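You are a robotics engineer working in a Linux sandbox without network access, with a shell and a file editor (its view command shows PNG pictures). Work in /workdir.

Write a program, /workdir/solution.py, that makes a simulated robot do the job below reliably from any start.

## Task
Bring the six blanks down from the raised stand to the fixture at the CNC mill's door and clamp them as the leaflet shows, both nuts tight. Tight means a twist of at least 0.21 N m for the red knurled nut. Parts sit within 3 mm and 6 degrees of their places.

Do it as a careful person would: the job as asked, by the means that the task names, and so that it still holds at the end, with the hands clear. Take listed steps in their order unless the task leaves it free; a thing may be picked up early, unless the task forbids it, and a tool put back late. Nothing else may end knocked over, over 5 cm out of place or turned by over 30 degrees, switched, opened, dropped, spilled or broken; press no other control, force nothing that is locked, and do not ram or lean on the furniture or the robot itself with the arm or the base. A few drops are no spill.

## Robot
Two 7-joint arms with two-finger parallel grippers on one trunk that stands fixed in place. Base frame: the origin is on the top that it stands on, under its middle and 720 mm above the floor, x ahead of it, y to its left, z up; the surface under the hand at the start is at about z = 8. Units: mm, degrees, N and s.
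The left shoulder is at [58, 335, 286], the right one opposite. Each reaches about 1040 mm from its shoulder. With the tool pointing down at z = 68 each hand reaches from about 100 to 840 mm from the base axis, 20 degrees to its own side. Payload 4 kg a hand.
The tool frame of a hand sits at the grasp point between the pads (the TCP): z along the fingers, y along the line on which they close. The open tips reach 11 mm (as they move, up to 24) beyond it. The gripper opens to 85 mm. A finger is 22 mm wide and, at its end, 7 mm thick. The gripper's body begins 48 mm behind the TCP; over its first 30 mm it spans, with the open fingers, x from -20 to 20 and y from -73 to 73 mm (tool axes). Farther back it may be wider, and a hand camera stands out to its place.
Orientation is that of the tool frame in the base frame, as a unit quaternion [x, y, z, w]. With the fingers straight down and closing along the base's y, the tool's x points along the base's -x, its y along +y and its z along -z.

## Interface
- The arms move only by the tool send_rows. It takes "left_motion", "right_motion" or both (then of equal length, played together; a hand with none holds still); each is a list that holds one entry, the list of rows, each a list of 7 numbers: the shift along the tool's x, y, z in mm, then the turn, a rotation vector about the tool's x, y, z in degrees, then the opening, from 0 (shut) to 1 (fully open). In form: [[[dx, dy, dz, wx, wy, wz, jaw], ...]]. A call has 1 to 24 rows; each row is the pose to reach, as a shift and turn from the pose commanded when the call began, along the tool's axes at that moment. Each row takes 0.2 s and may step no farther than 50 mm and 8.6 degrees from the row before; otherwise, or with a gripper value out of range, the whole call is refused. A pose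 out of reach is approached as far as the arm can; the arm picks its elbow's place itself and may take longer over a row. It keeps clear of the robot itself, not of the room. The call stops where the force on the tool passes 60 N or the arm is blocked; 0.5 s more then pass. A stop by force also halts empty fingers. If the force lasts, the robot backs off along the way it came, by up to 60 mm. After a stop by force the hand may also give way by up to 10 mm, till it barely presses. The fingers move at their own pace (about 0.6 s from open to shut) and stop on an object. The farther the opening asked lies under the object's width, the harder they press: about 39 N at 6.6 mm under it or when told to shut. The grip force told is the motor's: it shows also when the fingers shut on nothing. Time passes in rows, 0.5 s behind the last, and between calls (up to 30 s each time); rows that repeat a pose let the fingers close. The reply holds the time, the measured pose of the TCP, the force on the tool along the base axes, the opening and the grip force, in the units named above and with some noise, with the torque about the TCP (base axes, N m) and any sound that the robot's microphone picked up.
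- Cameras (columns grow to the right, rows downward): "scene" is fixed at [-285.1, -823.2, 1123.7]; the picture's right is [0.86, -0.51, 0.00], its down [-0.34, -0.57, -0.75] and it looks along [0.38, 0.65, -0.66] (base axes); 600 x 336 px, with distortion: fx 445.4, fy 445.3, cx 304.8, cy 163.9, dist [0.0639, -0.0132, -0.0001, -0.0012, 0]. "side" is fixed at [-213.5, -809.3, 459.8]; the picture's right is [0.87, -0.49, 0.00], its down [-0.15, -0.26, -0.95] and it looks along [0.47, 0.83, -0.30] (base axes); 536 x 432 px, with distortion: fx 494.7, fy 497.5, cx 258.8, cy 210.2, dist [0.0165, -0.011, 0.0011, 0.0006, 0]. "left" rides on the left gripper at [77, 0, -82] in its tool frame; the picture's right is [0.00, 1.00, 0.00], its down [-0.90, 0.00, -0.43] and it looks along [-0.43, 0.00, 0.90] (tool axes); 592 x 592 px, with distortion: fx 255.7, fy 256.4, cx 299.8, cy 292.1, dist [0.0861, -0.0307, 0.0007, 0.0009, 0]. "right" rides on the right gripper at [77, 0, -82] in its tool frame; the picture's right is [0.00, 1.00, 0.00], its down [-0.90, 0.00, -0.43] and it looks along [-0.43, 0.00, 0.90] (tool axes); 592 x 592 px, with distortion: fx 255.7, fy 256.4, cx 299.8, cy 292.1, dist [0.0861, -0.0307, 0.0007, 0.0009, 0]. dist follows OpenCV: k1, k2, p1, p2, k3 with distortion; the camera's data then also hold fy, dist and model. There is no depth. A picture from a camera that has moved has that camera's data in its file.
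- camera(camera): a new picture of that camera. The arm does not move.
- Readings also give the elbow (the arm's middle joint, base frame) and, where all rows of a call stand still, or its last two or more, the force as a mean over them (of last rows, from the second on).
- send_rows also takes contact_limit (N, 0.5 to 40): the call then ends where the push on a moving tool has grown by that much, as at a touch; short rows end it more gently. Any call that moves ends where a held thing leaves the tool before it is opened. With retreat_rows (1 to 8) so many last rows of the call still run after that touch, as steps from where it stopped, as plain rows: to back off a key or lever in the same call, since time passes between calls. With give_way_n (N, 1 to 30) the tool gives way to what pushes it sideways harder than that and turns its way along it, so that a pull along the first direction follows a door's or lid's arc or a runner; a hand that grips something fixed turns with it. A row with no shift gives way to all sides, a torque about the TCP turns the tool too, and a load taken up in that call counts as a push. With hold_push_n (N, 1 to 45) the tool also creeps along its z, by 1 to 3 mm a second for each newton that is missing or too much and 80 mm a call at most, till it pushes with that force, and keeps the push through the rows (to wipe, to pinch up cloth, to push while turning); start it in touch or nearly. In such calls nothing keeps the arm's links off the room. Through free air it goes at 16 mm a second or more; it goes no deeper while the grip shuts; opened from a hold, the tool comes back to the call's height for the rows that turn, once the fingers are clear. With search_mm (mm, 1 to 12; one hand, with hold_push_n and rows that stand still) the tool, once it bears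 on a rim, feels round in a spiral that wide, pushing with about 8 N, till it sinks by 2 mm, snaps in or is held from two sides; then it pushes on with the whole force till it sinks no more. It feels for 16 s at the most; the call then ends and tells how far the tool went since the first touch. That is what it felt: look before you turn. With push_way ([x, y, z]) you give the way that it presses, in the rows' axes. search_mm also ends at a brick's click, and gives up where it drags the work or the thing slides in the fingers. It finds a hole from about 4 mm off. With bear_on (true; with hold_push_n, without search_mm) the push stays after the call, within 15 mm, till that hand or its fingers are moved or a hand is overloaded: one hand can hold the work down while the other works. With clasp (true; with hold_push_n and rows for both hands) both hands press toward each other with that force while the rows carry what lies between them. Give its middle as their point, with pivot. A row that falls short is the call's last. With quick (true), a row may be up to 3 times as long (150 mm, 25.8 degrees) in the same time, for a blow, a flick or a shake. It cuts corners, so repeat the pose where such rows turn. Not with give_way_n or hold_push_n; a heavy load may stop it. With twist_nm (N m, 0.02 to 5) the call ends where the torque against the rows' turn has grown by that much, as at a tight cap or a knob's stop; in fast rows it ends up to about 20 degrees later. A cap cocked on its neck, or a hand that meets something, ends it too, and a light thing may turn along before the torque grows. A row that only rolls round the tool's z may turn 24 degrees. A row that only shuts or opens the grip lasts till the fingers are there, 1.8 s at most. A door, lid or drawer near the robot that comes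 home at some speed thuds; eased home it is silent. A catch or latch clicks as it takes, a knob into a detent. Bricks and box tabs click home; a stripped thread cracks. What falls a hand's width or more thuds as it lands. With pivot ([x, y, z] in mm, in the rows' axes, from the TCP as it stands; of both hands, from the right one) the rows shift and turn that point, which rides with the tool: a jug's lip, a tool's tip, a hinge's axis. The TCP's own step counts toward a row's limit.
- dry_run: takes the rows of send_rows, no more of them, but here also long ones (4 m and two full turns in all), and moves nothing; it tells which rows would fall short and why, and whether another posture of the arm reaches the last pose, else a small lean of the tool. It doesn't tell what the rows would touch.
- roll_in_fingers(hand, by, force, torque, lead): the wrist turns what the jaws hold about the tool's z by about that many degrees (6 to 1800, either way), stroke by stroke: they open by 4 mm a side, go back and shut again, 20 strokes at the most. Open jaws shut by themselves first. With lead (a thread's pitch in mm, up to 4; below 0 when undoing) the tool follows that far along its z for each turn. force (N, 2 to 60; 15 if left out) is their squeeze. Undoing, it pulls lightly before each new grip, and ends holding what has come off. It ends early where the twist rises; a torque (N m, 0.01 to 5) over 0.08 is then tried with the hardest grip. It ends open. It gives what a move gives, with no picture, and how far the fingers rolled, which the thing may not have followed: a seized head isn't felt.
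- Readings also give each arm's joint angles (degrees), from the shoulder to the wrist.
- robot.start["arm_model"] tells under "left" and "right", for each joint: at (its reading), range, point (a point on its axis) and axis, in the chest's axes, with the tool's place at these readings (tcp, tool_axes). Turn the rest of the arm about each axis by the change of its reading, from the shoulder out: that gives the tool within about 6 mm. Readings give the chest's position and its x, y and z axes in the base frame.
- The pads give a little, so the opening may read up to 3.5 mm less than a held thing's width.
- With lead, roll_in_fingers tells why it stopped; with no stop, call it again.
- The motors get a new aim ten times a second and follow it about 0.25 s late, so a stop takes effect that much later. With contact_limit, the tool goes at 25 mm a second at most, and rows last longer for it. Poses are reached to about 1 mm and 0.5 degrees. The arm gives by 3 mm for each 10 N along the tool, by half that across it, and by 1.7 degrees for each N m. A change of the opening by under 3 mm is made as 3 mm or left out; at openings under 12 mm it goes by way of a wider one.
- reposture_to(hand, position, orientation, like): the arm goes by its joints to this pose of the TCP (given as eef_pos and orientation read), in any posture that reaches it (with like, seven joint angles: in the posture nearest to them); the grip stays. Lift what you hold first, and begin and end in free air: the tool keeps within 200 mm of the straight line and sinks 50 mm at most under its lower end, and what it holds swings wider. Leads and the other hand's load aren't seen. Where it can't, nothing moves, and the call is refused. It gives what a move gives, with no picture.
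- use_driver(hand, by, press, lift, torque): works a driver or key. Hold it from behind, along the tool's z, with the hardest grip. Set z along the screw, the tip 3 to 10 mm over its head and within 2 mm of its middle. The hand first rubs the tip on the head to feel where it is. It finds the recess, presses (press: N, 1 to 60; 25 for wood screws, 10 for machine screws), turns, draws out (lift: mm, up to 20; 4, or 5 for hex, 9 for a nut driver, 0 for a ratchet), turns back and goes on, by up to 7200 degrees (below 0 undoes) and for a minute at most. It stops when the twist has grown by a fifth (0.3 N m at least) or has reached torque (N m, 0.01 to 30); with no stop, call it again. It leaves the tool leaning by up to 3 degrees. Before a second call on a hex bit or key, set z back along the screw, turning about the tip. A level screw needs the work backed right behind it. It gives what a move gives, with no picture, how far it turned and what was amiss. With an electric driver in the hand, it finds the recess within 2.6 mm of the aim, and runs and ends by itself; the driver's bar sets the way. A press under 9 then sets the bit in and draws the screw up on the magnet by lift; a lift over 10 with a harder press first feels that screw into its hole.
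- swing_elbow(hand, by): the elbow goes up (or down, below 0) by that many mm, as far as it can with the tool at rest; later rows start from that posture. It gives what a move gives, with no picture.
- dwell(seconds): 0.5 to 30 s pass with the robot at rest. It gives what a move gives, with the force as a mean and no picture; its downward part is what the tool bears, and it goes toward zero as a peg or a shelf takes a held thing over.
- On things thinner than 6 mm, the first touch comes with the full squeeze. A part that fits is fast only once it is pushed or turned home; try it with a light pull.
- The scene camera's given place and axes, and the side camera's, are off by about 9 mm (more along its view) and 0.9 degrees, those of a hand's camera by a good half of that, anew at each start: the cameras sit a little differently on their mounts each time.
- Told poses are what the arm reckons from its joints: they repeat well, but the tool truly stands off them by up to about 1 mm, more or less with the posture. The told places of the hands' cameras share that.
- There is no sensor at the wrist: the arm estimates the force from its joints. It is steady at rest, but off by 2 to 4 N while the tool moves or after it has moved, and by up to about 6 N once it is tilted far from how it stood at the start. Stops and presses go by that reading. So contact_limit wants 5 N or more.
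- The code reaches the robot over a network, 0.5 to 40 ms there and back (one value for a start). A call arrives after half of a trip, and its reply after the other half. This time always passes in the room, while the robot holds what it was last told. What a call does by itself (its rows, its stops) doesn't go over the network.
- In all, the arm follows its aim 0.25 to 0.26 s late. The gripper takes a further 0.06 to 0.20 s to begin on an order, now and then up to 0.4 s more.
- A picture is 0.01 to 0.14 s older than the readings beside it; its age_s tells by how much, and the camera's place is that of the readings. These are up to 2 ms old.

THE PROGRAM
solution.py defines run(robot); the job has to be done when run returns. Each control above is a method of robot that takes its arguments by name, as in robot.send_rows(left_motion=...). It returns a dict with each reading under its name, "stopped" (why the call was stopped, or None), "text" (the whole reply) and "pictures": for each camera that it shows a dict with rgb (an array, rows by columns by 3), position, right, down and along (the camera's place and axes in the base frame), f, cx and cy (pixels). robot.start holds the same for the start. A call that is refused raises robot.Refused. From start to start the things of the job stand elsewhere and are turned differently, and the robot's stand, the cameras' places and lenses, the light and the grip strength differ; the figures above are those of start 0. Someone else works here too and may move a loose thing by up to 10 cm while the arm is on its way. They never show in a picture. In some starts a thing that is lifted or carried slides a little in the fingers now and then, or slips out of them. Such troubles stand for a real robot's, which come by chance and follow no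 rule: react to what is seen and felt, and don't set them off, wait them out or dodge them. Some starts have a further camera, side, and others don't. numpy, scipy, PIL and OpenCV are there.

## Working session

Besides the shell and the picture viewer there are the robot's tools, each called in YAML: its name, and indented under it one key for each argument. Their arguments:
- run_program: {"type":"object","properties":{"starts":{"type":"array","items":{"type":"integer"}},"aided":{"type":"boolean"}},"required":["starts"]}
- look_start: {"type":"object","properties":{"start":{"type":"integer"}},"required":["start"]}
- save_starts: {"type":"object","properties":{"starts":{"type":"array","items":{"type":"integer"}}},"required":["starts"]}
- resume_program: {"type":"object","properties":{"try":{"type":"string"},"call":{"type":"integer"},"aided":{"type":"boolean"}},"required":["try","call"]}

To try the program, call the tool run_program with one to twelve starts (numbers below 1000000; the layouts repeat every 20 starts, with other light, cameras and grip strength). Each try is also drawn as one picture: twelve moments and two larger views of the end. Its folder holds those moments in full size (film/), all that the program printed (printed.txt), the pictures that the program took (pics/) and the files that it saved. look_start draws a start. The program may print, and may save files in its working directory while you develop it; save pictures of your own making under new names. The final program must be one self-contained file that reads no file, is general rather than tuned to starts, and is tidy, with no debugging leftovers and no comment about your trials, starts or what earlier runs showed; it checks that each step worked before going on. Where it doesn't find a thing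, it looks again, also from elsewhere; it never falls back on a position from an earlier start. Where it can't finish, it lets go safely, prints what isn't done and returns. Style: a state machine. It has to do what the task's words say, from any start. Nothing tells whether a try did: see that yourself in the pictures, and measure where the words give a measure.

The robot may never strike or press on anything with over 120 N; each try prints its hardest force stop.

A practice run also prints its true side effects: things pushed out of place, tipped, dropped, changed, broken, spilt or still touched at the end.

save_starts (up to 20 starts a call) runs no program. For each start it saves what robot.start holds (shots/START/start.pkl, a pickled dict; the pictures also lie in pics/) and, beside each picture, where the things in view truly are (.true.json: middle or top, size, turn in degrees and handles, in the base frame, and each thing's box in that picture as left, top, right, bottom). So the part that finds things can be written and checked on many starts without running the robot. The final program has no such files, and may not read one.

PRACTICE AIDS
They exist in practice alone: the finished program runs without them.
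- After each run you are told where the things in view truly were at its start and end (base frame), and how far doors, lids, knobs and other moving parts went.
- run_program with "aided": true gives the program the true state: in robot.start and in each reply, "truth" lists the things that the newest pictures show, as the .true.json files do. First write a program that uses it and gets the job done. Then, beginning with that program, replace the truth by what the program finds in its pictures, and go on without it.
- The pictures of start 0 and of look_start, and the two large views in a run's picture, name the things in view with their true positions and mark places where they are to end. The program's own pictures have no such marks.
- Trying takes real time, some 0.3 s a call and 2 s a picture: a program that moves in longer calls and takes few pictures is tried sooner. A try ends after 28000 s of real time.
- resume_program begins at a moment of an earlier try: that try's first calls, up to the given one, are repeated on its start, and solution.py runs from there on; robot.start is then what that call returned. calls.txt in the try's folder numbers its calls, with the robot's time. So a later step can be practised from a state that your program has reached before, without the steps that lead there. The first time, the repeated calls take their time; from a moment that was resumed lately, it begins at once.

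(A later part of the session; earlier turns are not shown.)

```bash
cd /workdir && cat src/a_head.py src/b_vision.py
```

```text
"""Loads the mill's fixture as its leaflet shows: three steel blanks, three brass blanks, two bell
clamps, two knurled nuts, in that order, and tightens the nuts.

Everything is found with the hand cameras, which are first calibrated on the fixture's pockets.
A hand pose is (x, y, z, yaw, lean): the pinch point between the fingertips, the heading, and how
far the wrist leans toward that heading. The fingers always close along a level line.
Units: mm, degrees, N, N m.
"""
import itertools
from contextlib import suppress
from dataclasses import dataclass
from enum import Enum, auto
from functools import cache, cached_property

import cv2
import numpy as np
from scipy.linalg import block_diag
from scipy.ndimage import gaussian_filter, map_coordinates, maximum_filter, uniform_filter
from scipy.optimize import least_squares
from scipy.sparse.csgraph import dijkstra
from scipy.spatial.distance import cdist
from scipy.spatial.transform import Rotation

# ---------------------------------------------------------------------------------------------
# Shapes of the parts, the fixture and the robot
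# ---------------------------------------------------------------------------------------------


class Setback(Exception):
    """A step did not work out."""


@dataclass(frozen=True)
class Kind:
    """A turned part. Heights run along its axis from its grip station."""
    name: str
    colour: str
    drums: tuple      # (radius, lower height, upper height), from the foot up
    bore: float       # radius of the hole through it
    width: float      # across the grip station
    rests: tuple      # tilts of its axis at which it may lie; flat on its side is the first

    @property
    def lying_tilt(self):
        return self.rests[0]

    @property
    def opening(self):
        return self.width + 18

    @property
    def let_go(self):
        return self.width + 5

    @property
    def foot(self):
        return self.drums[0][1]

    @property
    def head(self):
        return self.drums[-1][2]

    def rest_height(self, tilt):
        """Height of the grip station over a surface that the part touches at this tilt."""
        sin, cos = np.sin(np.radians(tilt)), np.cos(np.radians(tilt))
        return np.max([r * abs(sin) - h * cos for r, *ends in self.drums for h in ends], axis=0)


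SPIGOT = 12.0         # how deep a blank sits in a pocket or in the stand
BLANK_DRUMS = ((12, -34, -22), (20, -22, -16), (13, -16, 12))
STEEL = Kind("steel blank", "metal", BLANK_DRUMS, 0, 26, (104, 53, 125))
BRASS = Kind("brass blank", "metal", BLANK_DRUMS, 0, 26, STEEL.rests)
CLAMP = Kind("bell clamp", "black", ((21.5, -35, -29), (12, -23, 5)), 4.5, 24, (106, 50))
NUT = Kind("knurled nut", "red", ((9.5, -15, -9), (15, -9, 5)), 4.1, 29.5, (90, 47))

# The fixture's frame: origin on the bench under the plate's middle, x toward the mill.
PLATE_TOP = 67.0
STUD_TOP = 123.0
PITCH = 1.25
THREAD_LENGTH = 7.3   # from the thread's start down to the nut's seat
RIM_RADIUS = 13.3
STUDS = {STEEL: np.array([0.0, 66.0]), BRASS: np.array([0.0, -66.0])}
AROUND_STUD = np.array([[-18.0, -31.2], [36.0, 0.0], [-18.0, 31.2]])
POCKETS = np.array([stud + offset for stud in STUDS.values() for offset in AROUND_STUD])

PINCH = 16.0          # the pinch point lies this far beyond the TCP
FULL_OPENING = 85.0
UP = np.array([0.0, 0.0, 1.0])


def unit(v):
    return v / np.maximum(np.linalg.norm(v, axis=-1, keepdims=True), 1e-9)


def wrap(angle):
    return (angle + 180.0) % 360.0 - 180.0


def grid(*ranges):
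    return np.array(list(itertools.product(*ranges)), float)


def direction(heading, tilt):
    """Unit vectors tilted from straight up toward a heading."""
    heading, tilt = np.broadcast_arrays(np.radians(heading), np.radians(tilt))
    return np.stack([np.sin(tilt) * np.cos(heading), np.sin(tilt) * np.sin(heading), np.cos(tilt)], -1)


def heading_of(v):
    return np.degrees(np.arctan2(v[..., 1], v[..., 0]))


def tilt_of(v):
    return np.degrees(np.arccos(np.clip(v[..., 2], -1, 1)))


def slope(v, yaw):
    """How far a direction tilts from straight up toward a yaw."""
    return np.degrees(np.arctan2(direction(yaw, 90.0) @ v, v[2]))


def attitude(yaw, lean):
    """Tool axes (as columns) for a yaw and a lean. The camera is on the side away from the yaw."""
    yaw, lean = np.broadcast_arrays(yaw, lean)
    y, z = direction(yaw + 90.0, 90.0), -direction(yaw, lean)
    return np.stack([np.cross(y, z), y, z], -1)


@dataclass
class Frame:
    origin: np.ndarray
    axes: np.ndarray

    @staticmethod
    def level(x, y, z, yaw):
        return Frame(np.array([x, y, z], float), Rotation.from_euler("z", yaw, degrees=True).as_matrix())

    @staticmethod
    def of_tool(pose):
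        axes = attitude(*pose[3:])
        return Frame(pose[:3] - PINCH * axes[:, 2], axes)

    def out(self, points):
        return np.asarray(points) @ self.axes.T + self.origin

    def into(self, points):
        return (np.asarray(points) - self.origin) @ self.axes


@dataclass(eq=False)
class Part:
    kind: Kind
    centre: np.ndarray    # its grip station
    axis: np.ndarray
    match: float = 0.0    # the share of its outline along which the pictures show an edge

    def station(self, height):
        return self.centre + np.multiply.outer(height, self.axis)

    @property
    def middle(self):
        return self.station((self.kind.foot + self.kind.head) / 2)

    @property
    def is_upright(self):
        return tilt_of(self.axis) < 7

    @property
    def grip_angle(self):
        """For a part given in the tool frame: the lean of the hand at which it stands upright."""
        return np.degrees(np.arctan2(self.axis[0], -self.axis[2]))

    def distance(self, point):
        return np.linalg.norm(self.centre - point)

    def is_apart(self, other):
        return np.linalg.norm(self.middle - other.middle) > 22

    def seen_from(self, frame):
        return Part(self.kind, frame.into(self.centre), self.axis @ frame.axes, self.match)


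def finger_joints(opening):
    """(y, z) in the tool frame of one finger's tip, its two knuckles and its crank's end."""
    y = opening / 2 + 7.8
    swing = np.arcsin((y - 12.7) / 57.15)
    z = -77 + 57.15 * np.cos(swing)
    crank = (30.6 + 31.8 * np.sin(swing + 0.97), -83.4 + 31.8 * np.cos(swing + 0.97))
    return np.array([(opening / 2, z + 45), (y, z), (y + 17.9, z - 6.5), crank])




# ---------------------------------------------------------------------------------------------
# Vision
# ---------------------------------------------------------------------------------------------

SIDEWAYS = (5, 5, 0.1, 0.05)    # a spread for `fit` that leaves height and tilt as they are


def yellowness(rgb):
    return (rgb[..., :2].min(-1) - rgb[..., 2]) / (rgb.max(-1) + 4)


class View:
    """One hand-camera picture. `mount` is that camera's error on its mount (shift, turn)."""

    def __init__(self, picture, tool, opening, mount):
        self.rgb = np.asarray(picture["rgb"], np.float32)
        axes = np.column_stack([picture["right"], picture["down"], picture["along"]])
        self.told = Frame(np.array(picture["position"], float), Rotation.from_matrix(axes).as_matrix())
        self.focal = np.array([picture["f"], picture.get("fy", picture["f"])])
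        self.centre = np.array([picture["cx"], picture["cy"]])
        self.dist = np.array(picture.get("dist", np.zeros(5)), float)
        self.size = np.array(self.rgb.shape[1::-1])
        self.tool, self.opening = tool, opening
        self.tone = cv2.GaussianBlur(16 * np.sqrt(self.rgb + 8), (0, 0), 0.7)
        self.remount(mount)

    def remount(self, mount):
        turn = Rotation.from_rotvec(mount[3:], degrees=True).as_matrix()
        self.eye = Frame(self.told.out(mount[:3]), self.told.axes @ turn)

    def project(self, points):
        local = self.eye.into(points)
        x, y = np.moveaxis(local[..., :2] / np.maximum(local[..., 2:], 1.0), -1, 0)
        k1, k2, p1, p2, k3 = self.dist
        x, y = np.clip(x, -3, 3), np.clip(y, -3, 3)
        r2 = np.minimum(x * x + y * y, 3.0)
        gain = 1 + r2 * (k1 + r2 * (k2 + r2 * k3))
        bent = np.stack([x * gain + 2 * p1 * x * y + p2 * (r2 + 2 * x * x),
                         y * gain + p1 * (r2 + 2 * y * y) + 2 * p2 * x * y], -1)
        return bent * self.focal + self.centre

    def at(self, image, pixels):
        """Nearest-pixel values; the picture's border stands for all that lies outside it."""
        column, row = np.moveaxis(np.clip(np.rint(pixels), 0, self.size - 1).astype(int), -1, 0)
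        return image[row, column]

    @cached_property
    def open_area(self):
        """True where the picture shows the room and not the hand's own gripper."""
        area = np.zeros(self.rgb.shape[:2], np.uint8)
        area[3:-3, 3:-3] = 1
        tip, inner, outer, crank = finger_joints(self.opening)
        links = [(12, [tip + (-1, 1), tip + (9, 1), inner + (14, 8), inner + (-9, 0)]),
                 (20, [inner + (-6, 6), inner + (8, 6), (22, -77), (5, -77)]),
                 (14, [inner + (0, 12), outer + (8, 6), crank + (9, 0), (25, -77)]),
                 (22, [(0, -47), (20, -47), (40, -77), (0, -77)])]
        for side, (half, outline) in itertools.product((-1, 1), links):
            corners = [(x, side * y, z) for x in (-half, half) for y, z in outline]
            hull = cv2.convexHull(np.rint(self.project(self.tool.out(corners))).astype(np.int32))
            cv2.fillConvexPoly(area, hull, 0)
        return area.astype(bool)

    @cached_property
    def grain(self):
        """Each pixel's edge direction as a doubled angle (complex), near 1 long on a clear edge."""
        rise = (cv2.Sobel(self.tone, cv2.CV_32F, 1, 0) + 1j * cv2.Sobel(self.tone, cv2.CV_32F, 0, 1)) / 8
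        power = (np.abs(rise) ** 2).mean(-1)
        floor = 1.0 + 4 * np.median(power)
        return gaussian_filter((rise ** 2).mean(-1) / (power + floor), 0.8).astype(np.complex64)

    def agreement(self, pixels, normals):
        """Near 1 where a clear edge runs across the normal, near -1 where it runs along it."""
        return (self.at(self.grain, pixels) * (normals @ (1, -1j)) ** 2).real

    @cached_property
    def busy(self):
        """True where edges of several directions lie near, as they do on every part."""
        return uniform_filter(np.abs(self.grain), 41) - np.abs(uniform_filter(self.grain, 41)) > 0.02

    @cached_property
    def colours(self):
        """How far each pixel has each named colour, from 0 to 1."""
        smooth = cv2.GaussianBlur(self.rgb, (0, 0), 0.8)
        r, g, b = np.moveaxis(smooth + 4, -1, 0)
        top = np.maximum(np.maximum(r, g), b)
        lightness = g / np.median(g[self.open_area])
        red = np.clip(((r - g) / top - 1.5 * np.abs(g - b) / top - 0.08) * 8, 0, 1)
        blue = np.clip(((b - g) / top - 0.12) * 12, 0, 1)
        yellow = np.clip((yellowness(smooth) - 0.14) * 10, 0, 1)
        return {"red": red, "blue": blue,
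                "black": np.clip((0.8 - lightness) * 5, 0, 1) * np.maximum(1 - red - blue - yellow, 0),
                "metal": np.clip((lightness - 0.35) * 6, 0, 1) * np.maximum(1 - red - blue, 0)}

    def from_above(self, image, corner, size, height):
        """The image as a 1 mm map of a level plane: rows along y, columns along x."""
        y, x = np.mgrid[:size[1], :size[0]]
        pixels = self.project(np.stack([x + corner[0], y + corner[1], np.full(x.shape, height)], -1))
        flat = cv2.remap(image, pixels.astype(np.float32), None, cv2.INTER_LINEAR,
                         borderMode=cv2.BORDER_REPLICATE)
        return flat, self.at(self.open_area, pixels)

    def nearest_edges(self, pixels, normals, reach, rising=False):
        """Offset along each normal to the best edge within reach, and that edge's weight."""
        steps = np.arange(-reach - 1.0, reach + 1.01, 0.5)
        spots = pixels[:, None] + steps[:, None] * normals[:, None]
        profile = np.stack([map_coordinates(self.tone[..., c], [spots[..., 1], spots[..., 0]],
                                            order=1, mode="nearest") for c in range(3)], -1)
        slope = profile[:, 2:] - profile[:, :-2]
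        strength = slope.mean(-1) if rising else np.sqrt((slope ** 2).mean(-1))
        before, here, after = strength[:, :-2], strength[:, 1:-1], strength[:, 2:]
        steps = steps[2:-2]
        merit = np.where((here >= before) & (here > after), here, 0) * np.exp(-(steps / reach) ** 2)
        best = np.arange(len(pixels)), merit.argmax(1)
        bend = np.minimum(before[best] - 2 * here[best] + after[best], -1e-6)
        offset = steps[best[1]] + np.clip(0.25 * (before[best] - after[best]) / bend, -0.3, 0.3)
        found = np.maximum(merit[best], 0)
        return offset, found ** 2 / (found ** 2 + 9)


def pocket_centres(fixture):
    return fixture.out(np.column_stack([POCKETS, np.full(len(POCKETS), PLATE_TOP)]))


def spot_fixture(view):
    """Rough (x, y, z, yaw) of the fixture from the pattern of its pockets, or None."""
    corner = view.eye.origin[:2] - 550
    flat, seen = view.from_above(view.tone.mean(-1), corner, (1100, 1100), PLATE_TOP)
    flat = cv2.GaussianBlur(flat, (0, 0), 1.0)
    slopes = [cv2.Sobel(flat, cv2.CV_32F, 1, 0) / 8, cv2.Sobel(flat, cv2.CV_32F, 0, 1) / 8]
    scale = seen / (np.hypot(*slopes) + 1.5)
    y, x = np.mgrid[-18:19, -18:19]
    radius = np.maximum(np.hypot(x, y), 1)
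    ring = np.exp(-0.5 * ((radius - RIM_RADIUS) / 0.9) ** 2)
    roundness = sum(cv2.filter2D(slope * scale, -1, ring * outward / radius / ring.sum())
                    for slope, outward in zip(slopes, (x, y)))
    rows, columns = np.nonzero((roundness == maximum_filter(roundness, 21)) & (roundness > 0.25))
    strongest = np.argsort(-roundness[rows, columns])[:16]
    peaks = (columns + corner[0] + 1j * (rows + corner[1]))[strongest]
    pattern = POCKETS @ (1, 1j)
    best, most = None, 4.0
    for a, b in itertools.permutations(peaks, 2):
        for i, j in itertools.combinations(pattern, 2):
            factor = (b - a) / (j - i)
            if 0.85 < abs(factor) < 1.18:
                misses = np.abs((a + factor * (pattern - i))[:, None] - peaks).min(1)
                matched = np.maximum(1 - (misses / 7) ** 2, 0).sum()
                if matched > most:
                    best, most = (a - factor * i, factor), matched
    if best is None:
        return None
    middle, factor = best
    top = view.eye.origin + (np.array([middle.real, middle.imag, PLATE_TOP]) - view.eye.origin) / abs(factor)
    return np.array([*(top - PLATE_TOP * UP), np.degrees(np.angle(factor))])


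def measure_rim(view, centre):
    """The pixel at which the middle of the pocket near `centre` shows, or None."""
    outward = direction(np.arange(0, 360, 7.5), 90.0)
    centre, radius = centre.copy(), RIM_RADIUS
    for reach in (4, 3, 2, 2):
        rim = centre + radius * outward
        pixels = view.project(rim)
        normals = unit(view.project(rim + 0.1 * np.cross(outward, UP)) - pixels) @ [[0, -1], [1, 0]]
< truncated lines 357-360 >
...                   for step in ((1, 0, 0), (0, 1, 0), outward)])
        change, miss = robust_solve(effect, offset, weight, np.zeros(3), np.array([5, 5, 0.5]))
        centre[:2] += change[:2]
        radius += change[2]
    if np.mean((weight > 0.3) & (np.abs(miss) < 0.7)) < 0.65 or abs(radius - RIM_RADIUS) > 1.2:
        return None
    return view.project(centre)


def robust_solve(effect, offset, weight, drift, spread):
    """The step that explains the edge offsets, heeding outliers little. `drift` is how far the
    unknowns already are from their prior, and `spread` how far they may be."""
    trust = weight
    for tolerance in (2.0, 1.0, 0.7, 0.7, 0.7):
        normal = effect.T @ (effect * trust[:, None]) + np.diag(spread ** -2.0)
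        change = np.linalg.solve(normal, effect.T @ (trust * offset) - drift / spread ** 2)
        miss = offset - effect @ change
        trust = weight / (1 + (miss / tolerance) ** 2)
    return change, miss


def calibrate_camera(views):
    """Solves for a camera's mount error and the fixture's frame together, and remounts the views."""
    def misses(unknown):
        centres = pocket_centres(Frame.level(*unknown[6:]))
        for view in views:
            view.remount(unknown[:6])
        rows = [view.project(centres[number]) - pixel for view, number, pixel in sightings]
        return np.concatenate(rows + [unknown[:6] / (8, 8, 20, 0.8, 0.8, 0.8), unknown[8:9] / 0.5])

    guesses = [spot_fixture(view) for view in views]
    for _ in range(2):
        sightings = [(view, number, measure_rim(view, centre))
                     for view, guess in zip(views, guesses) if guess is not None
                     for number, centre in enumerate(pocket_centres(Frame.level(*guess)))]
        sightings = [sighting for sighting in sightings if sighting[2] is not None]
        if len(sightings) < 6:
            raise Setback("too few of the fixture's pockets show")
        guess = guesses[views.index(sightings[-1][0])]
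        solution = least_squares(misses, np.concatenate([np.zeros(6), guess]), loss="soft_l1").x
        miss = np.abs(misses(solution)[:-7]).mean()
        guesses = [solution[6:]] * len(views)
    if miss > 0.6 or len({view for view, *_ in sightings}) < 3:
        raise Setback("the pictures of the fixture do not agree")
    return solution[:6], Frame.level(*solution[6:])


def spot_stand(views, fixture):
    """The box, in the fixture's frame, that the blue stand fills."""
    corner = fixture.origin[:2] - 600
    maps = [view.from_above(view.colours["blue"], corner, (1200, 1200), STAND_TOP) for view in views]
    blue = sum(flat * seen for flat, seen in maps) / (sum(seen * 1.0 for _, seen in maps) + 0.5)
    count, labels = cv2.connectedComponents((blue > 0.65).astype(np.uint8))
    areas = np.bincount(labels.ravel())[1:]
    if count < 2 or areas.max() < 4000:
        raise Setback("the stand is not in sight")
    rows, columns = np.nonzero(labels == 1 + areas.argmax())
    top = fixture.into(np.column_stack([columns + corner[0], rows + corner[1], 0 * rows]))
    return (*top.min(0)[:2], 0), (*top.max(0)[:2], STAND_TOP)


def outline(kind, centres, axes, eye, count):
    """Points and tangents along the edges of parts at the given poses, and which of them the part
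    itself leaves in sight of the eye. Arrays are (poses, points, ...)."""
    centres, axes = centres[:, None], axes[:, None]
    eye_height = ((eye - centres) * axes).sum(-1)
    aside = eye - centres - eye_height[..., None] * axes
    eye_range = np.maximum(np.linalg.norm(aside, axis=-1), 1e-6)
    basis = np.concatenate([unit(aside), np.cross(axes, unit(aside)), axes], 1)

    circles = [(r, h) for r, *ends in kind.drums for h in ends]
    circles += [(kind.bore, h) for h in (kind.foot, kind.head) if kind.bore]
    radii, heights, angles, straight = [], [], [], []
    for r, h in circles:
        if not any(wider > r > kind.bore and h in ends for wider, *ends in kind.drums):
            for angle in np.linspace(0, 2 * np.pi, max(8, int(count * r / 15)), endpoint=False):
                radii.append(r), heights.append(h), straight.append(False)
                angles.append(np.full_like(eye_range, angle))
    for (r, low, high), side in itertools.product(kind.drums, (-1, 1)):
        for h in np.linspace(low, high, int((high - low) * count / 120) + 2)[1:-1]:
            radii.append(r), heights.append(h), straight.append(True)
            angles.append(side * np.arccos(np.minimum(r / eye_range, 1)))
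    radii, straight, angles = np.array(radii), np.array(straight), np.concatenate(angles, 1)
    x, y, z = radii * np.cos(angles), radii * np.sin(angles), np.broadcast_to(heights, angles.shape)

    visible = ~straight | (eye_range > radii + 0.2 * np.abs(eye_height))
    dx, dy, dz = eye_range - x, -y, eye_height - z + 1e-6
    closest = -(x * dx + y * dy) / (dx * dx + dy * dy + 1e-9)
    for r, low, high in kind.drums:
        first, last = np.sort([(low + 0.05 - z) / dz, (high - 0.05 - z) / dz], axis=0)
        along = np.clip(closest, np.maximum(first, 0), last)
        visible &= (last <= 0) | (np.hypot(x + along * dx, y + along * dy) > r - 0.05)
    tangents = np.where(straight[:, None], UP, np.stack([-np.sin(angles), np.cos(angles), 0 * x], -1))
    return centres + np.stack([x, y, z], -1) @ basis, tangents @ basis, visible


def traced(view, kind, centres, axes, count):
    """The outline in the picture: points, pixels, pixel normals, visibility."""
    points, tangents, visible = outline(kind, centres, axes, view.eye.origin, count)
    pixels = view.project(points)
    normals = unit(view.project(points + 0.1 * tangents) - pixels) @ [[0, -1], [1, 0]]
    return points, pixels, normals, visible


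def misfit(view, part, hinges, reach):
    """For each point of a part's outline that a picture shows: its normal, how the part's shifts,
    turns and swelling move it along that, and the offset, weight and agreement of the edge there."""
    *trace, visible = traced(view, part.kind, part.centre[None], part.axis[None], 48)
    seen = visible & view.at(view.open_area, trace[1])
    points, pixels, normals = (values[seen & (seen.sum() > 0.3 * visible.sum())] for values in trace)
    levers = points - part.centre
    steps = [*np.eye(3), *np.cross(np.radians(hinges)[:, None], levers),
             unit(levers - np.outer(levers @ part.axis, part.axis))]
    effect = np.column_stack([((view.project(points + step) - pixels) * normals).sum(1) for step in steps])
    return normals, effect, *view.nearest_edges(pixels, normals, reach), view.agreement(pixels, normals)


def fit(views, guess, spread):
    """Moves a part's outline onto the pictures' edges. `spread` is how far off the guess may be:
    along x, y and z, and in tilt. The outline may also swell a little, as chamfers blur it, and
    each further picture may be shifted a little against the first."""
    part = Part(guess.kind, guess.centre, guess.axis)
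    hinge = direction(heading_of(part.axis) + 90.0, 90.0)
    hinges = np.array([hinge, np.cross(part.axis, hinge)])
    spread = np.array([*spread, spread[-1], 0.4] + [1, 1] * (len(views) - 1))
    drift = np.zeros(len(spread))
    for reach in (5, 3, 2, 2):
        normals, *rest = zip(*(misfit(view, part, hinges, reach) for view in views))
        effect, offset, weight, agreement = map(np.concatenate, rest)
        if not all(map(len, normals)):
            return Part(guess.kind, guess.centre, guess.axis)
        effect = np.hstack([effect, block_diag(*normals)[:, 2:]])
        change, miss = robust_solve(effect, offset, weight, drift, spread)
        change[5] = 0
        drift += change
        part.centre = guess.centre + drift[:3]
        part.axis = Rotation.from_rotvec(change[3:5] @ hinges, degrees=True).apply(part.axis)
        part.match = np.mean((weight > 0.15) & (np.abs(miss) < 1) & (agreement > 0.1))
    part.match *= np.exp(-np.sum((drift[6:] / 7) ** 2))
    return part


def silhouette(view, part):
    """True at the pixels that a part covers."""
    mask = np.zeros(view.rgb.shape[:2], np.uint8)
    turn = Rotation.align_vectors(part.axis, UP)[0]
    ring = turn.apply(direction(np.arange(0, 360, 20), 90.0))
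    for r, *ends in part.kind.drums:
        pixels = view.project((part.station(np.array(ends))[:, None] + (r - 1.5) * ring).reshape(-1, 3))
        cv2.fillConvexPoly(mask, cv2.convexHull(np.rint(pixels).astype(np.int32)), 1)
    return (mask > 0) & view.open_area


def true_kind(views, part):
    """Tells steel from brass, by the pixels that glare has not washed out."""
    if part.kind.colour != "metal":
        return part.kind
    pixels = np.concatenate([view.rgb[silhouette(view, part)] for view in views])
    shaded = pixels[:, 2] <= max(166, np.percentile(pixels[:, 2], 10))
    return BRASS if np.median(yellowness(pixels[shaded])) > 0.2 else STEEL


def edge_scores(view, pixels, normals, visible):
    """How well each outline runs along the picture's edges, up to 1."""
    seen = visible & view.at(view.open_area, pixels)
    return (view.agreement(pixels, normals) * seen).sum(-1) / np.maximum(seen.sum(-1), 0.7 * visible.sum(-1))


def propose(view, kind, spots, axes):
    """The likeliest poses of such parts, given the spots they may rest on and their possible axes."""
    middle = (kind.foot + kind.head) / 2
    offsets = np.outer(kind.rest_height(tilt_of(axes)), UP) - middle * axes * (1, 1, 0)
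    pixels = view.project(spots + (offsets + middle * axes).mean(0))
    tinted = uniform_filter(view.colours[kind.colour], 9) > 0.25
    likely = view.at(view.open_area & view.busy & tinted, pixels)
    spots, pixels = spots[likely], pixels[likely]
    tiles = np.unique(spots // 24, axis=0, return_inverse=True)[1].ravel()
    guesses = []
    for tile in range(len(set(tiles))):
        members = np.flatnonzero(tiles == tile)
        _, drawn, normals, visible = traced(view, kind, spots[members].mean(0) + offsets, axes, 20)
        score = edge_scores(view, drawn + (pixels[members] - pixels[members].mean(0))[:, None, None], normals, visible)
        spot, pose = np.unravel_index(score.argmax(), score.shape)
        if score.max() > 0.35:
            guesses.append(Part(kind, spots[members[spot]] + offsets[pose], axes[pose], score[spot, pose]))
    return distinct(guesses, view)[:10]


def distinct(parts, view):
    """The best matched of the parts that claim the same room or the same piece of the picture."""
    def sight(part):
        return unit(part.middle - view.eye.origin)

    kept = []
    for part in sorted(parts, key=lambda part: -part.match):
        if all(part.is_apart(other) and np.linalg.norm(sight(part) - sight(other))
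               * part.distance(view.eye.origin) > 16 for other in kept):
            kept.append(part)
    return kept


def find_parts(view, spots, seats, dropped=None):
    """The parts that stand on the spots or seats. One of the dropped kind may also lie there."""
    holes = spots[spots[:, 2] >= PLATE_TOP] - SPIGOT * UP
    hunts = [(kind, places, UP[None], 0) for kind in (CLAMP, NUT) for places in (seats, spots)]
    hunts += [(STEEL, holes, UP[None], 0), (STEEL, spots, UP[None], 0.05)]
    if dropped:
        axes = direction(*grid(range(0, 360, 15), dropped.rests).T)
        hunts += [(dropped, spots, axes, 0.06), (dropped, spots, -UP[None], 0.03)]
    found = []
    for kind, places, axes, doubt in hunts:
        for guess in propose(view, kind, places, axes):
            part = fit([view], guess, (5, 5, 3, 8) if len(axes) > 1 else SIDEWAYS)
            part.match -= doubt
            inside = silhouette(view, part)
            if part.match > 0.52 and inside.any() and view.colours[kind.colour][inside].mean() > 0.6:
                part.kind = true_kind([view], part)
                found.append(part)
    return distinct(found, view)


def evidence(view, kind, pixels, normals, visible):
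    """Edges along an outline speak for it, bare or wrongly coloured stretches against it."""
    tinted = np.maximum(*(view.at(view.colours[kind.colour], pixels + step * normals) for step in (-2, 2)))
    return ((view.agreement(pixels, normals) + tinted - 1.2) * (visible & view.at(view.open_area, pixels))).sum(-1)


def find_pose(views, kind, near):
    """How such a part lies near a point, judged from several sides, or None if there is none."""
    def support(part):
        return np.mean([evidence(view, kind, *traced(view, kind, part.centre[None], part.axis[None], 48)[1:])
                        for view in views])

    axes = np.concatenate([direction(np.arange(0, 360, 14 / max(np.sin(np.radians(tilt)), 0.01)), tilt)
                           for tilt in range(0, 181, 15)])
    centres = near - (kind.foot + kind.head) / 2 * axes
    shifts = grid(*[range(-24, 25, 2)] * 3)
    scores = np.zeros((len(axes), len(shifts)))
    for view in views:
        moves = 2 * np.rint((view.project(near + shifts) - view.project(near)) / 2)
        moves, which = np.unique(moves, axis=0, return_inverse=True)
        for row, pixels, *rest in zip(scores, *traced(view, kind, centres, axes, 20)[1:]):
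            row += evidence(view, kind, pixels + moves[:, None], *rest)[which.ravel()]
    best = max((fit(views, Part(kind, centres[i] + shifts[scores[i].argmax()], axes[i]), (3, 3, 3, 8))
                for i in np.argsort(-scores.max(1))[:20]), key=support)
    if support(best) < 24:
        return None
    if abs(best.axis[2]) > np.cos(np.radians(6)):
        best = fit(views, Part(kind, best.centre, np.sign(best.axis[2]) * UP), (3, 3, 3, 0.05))
    best.kind = true_kind(views, best)
    return best


def find_held(view, load):
    """Where the part sits in the fingers now, in the tool frame. It may have slid or swung."""
    shifts = np.arange(-12, 12.1, 1.5)
    changes = grid(shifts, [0], shifts, np.arange(-32, 33, 8))
    centres = view.tool.out(load.centre + changes[:, :3])
    axes = Rotation.from_euler("y", changes[:, 3:], degrees=True).apply(load.axis) @ view.tool.axes.T
    scores = edge_scores(view, *traced(view, load.kind, centres, axes, 30)[1:])
    oddness = np.linalg.norm(changes / (1, 1, 1, 2), axis=1)
    kept, moved = (fit([view], Part(load.kind, centres[i], axes[i]), (1.5, 1.5, 1.5, 0.4)).seen_from(view.tool)
                   for i in (oddness.argmin(), (scores - oddness / 150).argmax()))
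    best = moved if moved.match > kept.match + 0.08 else kept
    return best if best.match > 0.4 and best.distance(load.centre) > 2.2 else load


def is_there(views, expected):
    """Whether pictures from at least two sides show the part where it is expected."""
    views = [view for view in views if fit([view], expected, (3, 3, 1, 1)).match > 0.45]
    sights = [unit(expected.centre - view.eye.origin) for view in views]
    if len(views) < 2 or cdist(sights, sights).max() < 0.22:
        return False
    off = fit(views, expected, (3, 3, 3, 1)).centre - expected.centre
    return np.hypot(*off[:2]) < 3 and abs(off[2]) < 4.5
```

```bash
cd /workdir && cat src/c_space.py src/d_arm.py
```

```text
# ---------------------------------------------------------------------------------------------
# Room for the arms
# ---------------------------------------------------------------------------------------------

# Boxes (low corner, high corner) in the fixture's frame, which the mill and its slide share.
SURFACES = [((-2000, -2000, -50), (2000, 2000, 0)),           # bench
            ((-93, -138, 0), (182, 138, 8)),                  # base of the slide
            ((-85, -97, 0), (192, -77, 42)),                  # its runners
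            ((-85, 77, 0), (192, 97, 42)),
            ((-67, -133.5, 0), (67, 133.5, PLATE_TOP))]       # fixture plate
MILL = [((199, -302, 0), (700, 515, 505)),                    # housing
        ((187, -195, 0), (250, 515, 32)),                     # door rail
        ((185, 145, 0), (250, 515, 435)),                     # open door
        ((148, 155, 190), (250, 180, 400)),                   # its handle
        ((188, -302, 110), (250, -170, 480)),                 # keypad
        ((164, -268, 154), (250, -204, 218))]                 # emergency stop
MILL_SIDE = -302.0
EASEL_FOOT = 190.0        # the nearest that the leaflet's easel, beside the mill, comes
# Rods (end, end, radius) in the base frame: the robot's camera mast.
MAST = [((0, 0, 0), (0, 0, 52), 48), ((0, 0, 0), (0, 0, 110), 25),
        ((-105, 0, 108), (57, 0, 108), 32), ((-10, 0, 110), (-150, 0, 800), 20)]
STAND_TOP = 100.0
TALLEST_PART = 46.0
UPPER_ARM, FOREARM, HAND = 421.0, 315.0, 309.6
JOINT_RANGES = np.array([(-140, 140), (-60, 110), (22, 143), (-100, 100), (12, 112), (-173, 173)], float)
LEVERS = np.array([5, 6, 7, 4, 5.5, 2])   # about how far a degree of each joint moves the hand
TUCKED = (-20.0, 128.0, 0.0, 72.0)         # the middle joints with the hand hanging near the arm's own axis
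ELBOW_STRAY = 30.0        # extra room for an elbow, which wanders while the hand moves straight
POSE_SCALE = np.array([1, 1, 1, 3, 4])    # makes the degrees of a pose comparable with its millimetres
YAWS = np.arange(0.0, 360.0, 5.0)


class Cell:
    """The things that stand fast round the fixture."""

    def __init__(self, fixture, shoulders):
        self.fixture = fixture
        self.surfaces = list(SURFACES)
        self.rods = MAST + [(*fixture.out([(*stud, 0), (*stud, STUD_TOP)]), 4) for stud in STUDS.values()]
        for x, y, z in shoulders:
            self.rods += [((x, y, 0), (x, y, z), 48), ((x, y, z - 55), (x, y, z + 55), 60)]

    def ground(self, points):
        """Height of the surface under each point."""
        flat = self.fixture.into(points)[..., :2]
        return np.max([high[2] * ((flat > low[:2]) & (flat < high[:2])).all(-1)
                       for low, high in self.surfaces], axis=0)

    def spots(self, eye, middle, reach):
        """A fine grid of the places near `middle` on which a part would be in sight of the eye."""
        x, y = np.mgrid[-reach:reach:2.0, -reach:reach:2.0].reshape(2, -1)
        spots = np.column_stack([x + middle[0], y + middle[1], 0 * x])
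        spots = spots[(spots[:, 0] > -60) & (self.fixture.into(spots)[:, 0] < 260)]
        spots[:, 2] = self.ground(spots)
        for level in (PLATE_TOP, STAND_TOP):
            tops = spots + 20 * UP
            passing = tops + (eye - tops) * ((level - tops[:, 2]) / (eye[2] - tops[:, 2]))[:, None]
            spots = spots[(tops[:, 2] > level) | (self.ground(passing) < level)]
        return spots

    def easel(self, parts):
        """Boxes that hold the sloping leaflet, which can only stand behind the parts on the bench."""
        places = [self.fixture.into(part.middle) for part in parts]
        foot = max([EASEL_FOOT] + [x + 45 for x, y, _ in places if y < MILL_SIDE])
        return [((foot + 0.45 * z - nearer, -900, 0), (600, y, z + 70))
                for z in (0, 70, 140, 210) for y, nearer in ((MILL_SIDE, 0), (-450, 60))]

    def solids(self, parts, rods, cushion=0.0):
        """Everything a hand could meet. A cushion raises the surfaces, for parts not yet seen."""
        surfaces = np.array(self.surfaces, float) + [(0, 0, 0), (0, 0, cushion)]
        drums = [(*part.station(np.array(ends)), r) for part in parts for r, *ends in part.kind.drums]
        return Solids(self.fixture, np.concatenate([surfaces, MILL, self.easel(parts)]), self.rods + drums + rods)


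class Solids:
    def __init__(self, frame, boxes, rods):
        self.frame, self.boxes = frame, boxes
        first, last, self.radii = (np.array(column, float) for column in zip(*rods))
        self.middles, self.axes = (first + last) / 2, unit(last - first)
        self.halves = np.linalg.norm(last - first, axis=1) / 2

    def gap(self, points):
        """Each point's distance from the nearest solid; below zero inside one."""
        flat = points.reshape(-1, 3)
        along = flat @ self.axes.T - (self.middles * self.axes).sum(1)
        across = np.sqrt(np.maximum(cdist(flat, self.middles, "sqeuclidean") - along ** 2, 0))
        gap = self.outside(np.abs(along) - self.halves, across - self.radii).min(1)
        local = self.frame.into(flat)
        for low, high in self.boxes:
            gap = np.minimum(gap, self.outside(*np.maximum(low - local, local - high).T))
        return gap.reshape(points.shape[:-1])

    @staticmethod
    def outside(*excesses):
        return np.sqrt(sum(np.maximum(e, 0) ** 2 for e in excesses)) + np.minimum(np.max(excesses, 0), 0)


def hand_spheres(opening, load=None):
    """Spheres (x, y, z, radius) in the tool frame that wrap the hand and what it carries."""
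    tip, inner, outer, crank = finger_joints(opening)
    quarter = [(x, *(tip + (3.5, -z)), 4.2) for x in (2.5, 7.5) for z in (3.8, 12, 22)]
    quarter += [(4, *(tip + (9, -31)), 9.5), (11, *inner, 11), (6, *outer, 13), (6, *crank, 15)]
    spheres = [(a * x, b * y, z, r) for x, y, z, r in quarter for a in (-1, 1) for b in (-1, 1)]
    spheres += [(0, -16, -72, 26), (0, 16, -72, 26), (-42, 0, -103, 29), (83, 0, -94, 28),
                (55, 0, -120, 24), (62, -30, -152, 25), (62, 30, -152, 25)]
    spheres += [(0, 0, z, 47) for z in (-120, -155, -190, -225)] + [(0, 0, -265, 58), (0, 0, -HAND, 66)]
    if load:
        spheres += [(*load.station(h), r) for r, *ends in load.kind.drums for h in ends if h > load.kind.foot]
    return np.array(spheres, float)


def joints_for(shoulder, poses):
    """The joint angles of an arm that keeps its elbow straight up, so that its third joint rests."""
    axes = attitude(poses[..., 3], poses[..., 4])
    wrist = poses[..., :3] - (PINCH + HAND) * axes[..., 2] - shoulder
    span, swing = np.linalg.norm(wrist, axis=-1), heading_of(wrist)
    bend = np.arccos(np.clip((span ** 2 - UPPER_ARM ** 2 - FOREARM ** 2) / (2 * UPPER_ARM * FOREARM), -1, 1))
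    upper = tilt_of(unit(wrist)) - np.angle(UPPER_ARM + FOREARM * np.exp(1j * bend), deg=True)
    lower = upper + np.degrees(bend)
    forearm = np.stack([direction(swing, lower + 90), direction(swing + 90, 90), direction(swing, lower)], -2)
    hand = forearm @ axes
    twist, pitch, roll = heading_of(hand[..., 2]), tilt_of(hand[..., 2]), -heading_of(hand[..., 2, :])
    return np.stack([swing, upper, lower - upper, twist, pitch, roll], -1)


def skeleton(shoulder, joints):
    """Elbow, wrist and tool axes at these joint angles."""
    swing, upper, bend, twist, pitch, roll = joints.T
    elbow = shoulder + UPPER_ARM * direction(swing, upper)
    forearm = Rotation.from_euler("ZY", np.stack([swing, upper + bend], -1), degrees=True)
    hand = Rotation.from_euler("ZYZ", np.stack([twist, pitch, roll + 180], -1), degrees=True)
    return elbow, elbow + forearm.apply(FOREARM * UP), (forearm * hand).as_matrix()


def arm_rods(shoulder, pose):
    """Rods that wrap a whole arm, for the other one to keep clear of."""
    elbow, wrist, axes = skeleton(shoulder, joints_for(shoulder, pose))
    flange, tips = wrist + np.outer((130, HAND + 25), axes[:, 2])
    return [(shoulder, elbow, 80), (elbow, wrist, 70), (wrist, flange, 70), (flange, tips, 105)]


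def unwound(shoulder, poses):
    """The same poses with yaws counted from the wrist's stop, so that no way between two crosses it."""
    poses = np.array(poses, float)
    stop = joints_for(shoulder, poses)[..., 0]
    poses[..., 3] = stop + (poses[..., 3] - stop) % 360
    return poses


def in_steps(start, goal, shift, turn):
    """The poses after the start, in steps of at most that shift and that turn."""
    count = max(np.linalg.norm((goal - start)[:3]) / shift, np.linalg.norm((goal - start)[3:]) / turn)
    return np.linspace(start, goal, int(count) + 2)[1:]


def raised(poses, by):
    return poses + np.multiply.outer(by, (0, 0, 1, 0, 0))


def turned(pose, clockwise):
    return pose - np.array([0, 0, 0, clockwise, 0])


def ranked(poses, costs):
    return poses[np.argsort(costs)[:np.isfinite(costs).sum()]]


def rings(shoulder, point, leans):
    """Hand poses at one point: for each lean, a ring of them over all YAWS."""
    return unwound(shoulder, [(*point, yaw, lean) for lean in leans for yaw in YAWS])


def turning_room(poses, costs):
    """For rings of poses: how far the hand can turn clockwise from each."""
    yaws, able = poses[:, 3].reshape(-1, len(YAWS)), np.isfinite(costs).reshape(-1, len(YAWS))
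    room, free = np.zeros(yaws.shape), able.copy()
    for step in range(1, len(YAWS)):
        free &= np.roll(able, step, 1) & (np.roll(yaws, step, 1) < yaws)
        room[free] = YAWS[step]
    return room.ravel()


class Reach:
    """What one arm can do among given solids."""

    def __init__(self, shoulder, solids, opening, load=None):
        self.shoulder, self.solids = shoulder, solids
        self.spheres = hand_spheres(opening, load)

    def gaps(self, joints):
        """For each posture, how far each sphere of hand and arm is from the solids."""
        elbow, wrist, axes = skeleton(self.shoulder, joints)
        hand = wrist[:, None] + np.einsum("nij,sj->nsi", axes, self.spheres[:, :3] + HAND * UP)
        links = [(end + share * (elbow - end), 62 + ELBOW_STRAY * share)
                 for end, shares in ((wrist, (0.2, 0.4, 0.6, 0.8, 1)), (self.shoulder, (0.45, 0.65, 0.85)))
                 for share in shares]
        points, radii = zip(*links)
        centres = np.concatenate([hand, np.stack(points, 1)], 1)
        return self.solids.gap(centres) - np.append(self.spheres[:, 3], radii)

    def strain(self, poses, lifts=(0,)):
        """How awkward each pose is, with the straight way up from it: infinite if it won't do."""
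        column = joints_for(self.shoulder, np.stack([raised(poses, lift) for lift in lifts]))
        play = np.minimum(column - JOINT_RANGES[:, 0], (JOINT_RANGES[:, 1] - column) * (1, 1, 2, 1, 1, 1))
        wrist_radius = np.sin(np.radians(column[..., 1:3].cumsum(-1))) @ (UPPER_ARM, FOREARM)
        play = np.minimum(play.min(-1), (wrist_radius - 70) / 3).min(0)
        strain = np.where(play > 0, np.exp(-np.abs(play) / 8), np.inf)
        for level in column:
            able = np.isfinite(strain)
            if able.any():
                gap = self.gaps(level[able]).min(1)
                strain[able] += np.where(gap > 0, np.exp(-np.abs(gap) / 8) * 2 / len(lifts), np.inf)
        return strain

    def stopovers(self, start, goal, dice):
        """Postures that a route may pass: over and beside its ends, with the arm tucked in, and near these."""
        near_ends = [(*end[:2] + aside, max(end[2] + 20, z), *end[3:])
                     for aside in ((70, 0), (-70, 0), (0, 70), (0, -70), (0, 0))
                     for z in (0, 205, 260) for end in (start, goal)]
        near_ends = joints_for(self.shoulder, np.array(near_ends))
        high = np.linspace(*near_ends[-2:], 5)
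        tucked = np.array([(swing, *TUCKED, roll) for swing, *_, roll in high])
        planned = np.unique(np.concatenate([near_ends, high, tucked, (high + tucked) / 2]), axis=0)
        scattered = dice.choice(planned, 24) + dice.normal(0, 35 / LEVERS, (24, 6))
        return np.concatenate([planned, scattered]).clip(*JOINT_RANGES.T)

    def route(self, start, goal, dice):
        """Postures that lead clear from start to goal, or None: a roadmap, checked as it is needed."""
        ends = joints_for(self.shoulder, np.array([start, goal]))
        nodes = np.concatenate([ends, self.stopovers(start, goal, dice)])
        end_gaps = np.minimum(self.gaps(ends) - 2, 4)

        def passable(joints):
            away = cdist(joints * LEVERS, ends * LEVERS)[..., None]
            return (self.gaps(joints) > np.minimum((end_gaps + 0.08 * away).min(1), 18)).all(1)

        @cache
        def blocked(a, b):
            way = np.linspace(nodes[a], nodes[b], int(lengths[a, b] / 10))
            return not (passable(way[2::5]).all() and passable(way).all())

        nodes = nodes[passable(nodes)]
        lengths = cdist(nodes * LEVERS, nodes * LEVERS) + 40
        while True:
            distances, onward = dijkstra(lengths, indices=1, return_predecessors=True)
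            if np.isinf(distances[0]):
                return None
            path = [0]
            while path[-1] != 1:
                path.append(onward[path[-1]])
            cuts = [leg for leg in itertools.pairwise(path) if blocked(*leg)]
            if not cuts:
                return nodes[path]
            for a, b in cuts:
                lengths[a, b] = lengths[b, a] = np.inf


# ---------------------------------------------------------------------------------------------
# An arm
# ---------------------------------------------------------------------------------------------

HOP = np.array([45, 30, 35, 45, 35, 130])    # the most that each joint turns in one call


class Arm:
    def __init__(self, robot, side):
        self.robot, self.side = robot, side
        chest = Frame(np.array(robot.start["chest position"]), np.array(robot.start["chest axes"]).T)
        model = robot.start["arm_model"][side]
        self.shoulder = chest.out([*model["point"][0][:2], model["point"][1][2]])
        sense = np.sign(model["axis"][0][2])    # the two arms are mirror images
        self.senses = np.array([sense, 1, 1, -sense, 1, -sense])
        self.mount = np.zeros(6)
        self.fixture = None    # as this arm's own camera and joints place it
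        self.load = None       # the part in the fingers, in the tool frame
        self.camera = None     # in the tool frame
        self.read(robot.start)
        self.opening = min(self.width, FULL_OPENING)

    def read(self, reply):
        position, orientation, self.width = (
            reply[f"{self.side}_{name}"] for name in ("eef_pos", "orientation", "width"))
        self.tool = Frame(np.array(position, float), Rotation.from_quat(orientation).as_matrix())

    @property
    def pose(self):
        yaw = heading_of(self.tool.axes[:, 1]) - 90
        return unwound(self.shoulder, [*self.tool.out(PINCH * UP), yaw, slope(-self.tool.axes[:, 2], yaw)])

    def grips(self, kind):
        return -4.5 < self.width - kind.width < 3

    def look(self):
        picture = self.robot.camera(camera=self.side)["pictures"][self.side]
        view = View(picture, self.tool, self.width, self.mount)
        self.camera = Frame(self.tool.into(view.eye.origin), self.tool.axes.T @ view.eye.axes)
        return view

    def check_move(self, reply, aim, may_stop=False):
        self.read(reply)
        if self.load and not self.grips(self.load.kind):
            raise Setback(f"the {self.load.kind.name} slipped")
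        marks = 50 * np.eye(3)
        miss = np.linalg.norm(aim.out(marks) - self.tool.out(marks), axis=1).max()
        if not may_stop and (reply["stopped"] or miss > 8):
            raise Setback(f"the {self.side} hand did not get to its aim")

    def take_posture(self, joints):
        _, wrist, axes = skeleton(self.shoulder, joints)
        aim = Frame(wrist + HAND * axes[:, 2], axes)
        reply = self.robot.reposture_to(hand=self.side, position=aim.origin.tolist(),
                                        orientation=Rotation.from_matrix(axes).as_quat().tolist(),
                                        like=np.insert(joints * self.senses, 2, 0).tolist())
        self.check_move(reply, aim)

    def follow(self, route):
        """Long ways are gone by the joints, because on straight ones the elbow strays."""
        for here, there in itertools.pairwise(route):
            for joints in np.linspace(here, there, int(np.abs((there - here) / HOP).max()) + 2)[1:]:
                self.take_posture(joints)

    def level(self):
        """Brings the line of the fingers level again after a route was broken off."""
        if abs(self.tool.axes[2, 1]) > 0.07:
            self.take_posture(joints_for(self.shoulder, self.pose).clip(*JOINT_RANGES.T))

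    def play(self, poses, opening=None, **limits):
        """Runs the poses as rows and returns why they were stopped, if they were."""
        openings = np.broadcast_to(self.opening if opening is None else opening, len(poses))
        for batch in np.array_split(np.arange(len(poses)), -(-len(poses) // 24)):
            axes = attitude(poses[batch, 3], poses[batch, 4])
            shifts = self.tool.into(poses[batch, :3] - PINCH * axes[..., 2])
            turns = Rotation.from_matrix(self.tool.axes.T @ axes).as_rotvec(degrees=True)
            rows = np.column_stack([shifts, turns, openings[batch] / FULL_OPENING])
            reply = self.robot.send_rows(**{f"{self.side}_motion": [rows.tolist()]}, **limits)
            self.opening = openings[batch[-1]]
            self.check_move(reply, Frame.of_tool(poses[batch[-1]]), may_stop=bool(limits))
            if reply["stopped"]:
                break
        return reply["stopped"]

    def move(self, pose, shift=15, turn=7, **limits):
        steps = in_steps(self.pose, pose, shift, turn)
        return self.play(np.concatenate([steps, steps[-1:]]), **limits)

    def creep(self, pose, shift=4):
        """Goes slowly toward a pose till the hand meets something; returns the way left."""
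        self.move(pose, shift, contact_limit=12)
        return np.linalg.norm(self.pose[:3] - pose[:3])

    def set_opening(self, opening):
        if abs(opening - self.opening) > 1:
            self.play(np.array([self.pose] * 2), opening)

    def shut_at(self, pose):
        """Goes to a pose and shuts on a fixed thing. That may pull the hand a little aside, but
        the next rows still count from the pose that was asked."""
        poses = np.concatenate([in_steps(self.pose, pose, 10, 8), [pose] * 3])
        self.play(poses, [self.opening] * (len(poses) - 1) + [0])
        self.tool = Frame.of_tool(pose)

    def feel_for_hole(self):
        down = -UP @ self.tool.axes
        self.play(np.array([self.pose] * 2), hold_push_n=10, search_mm=5, push_way=down.tolist())
```

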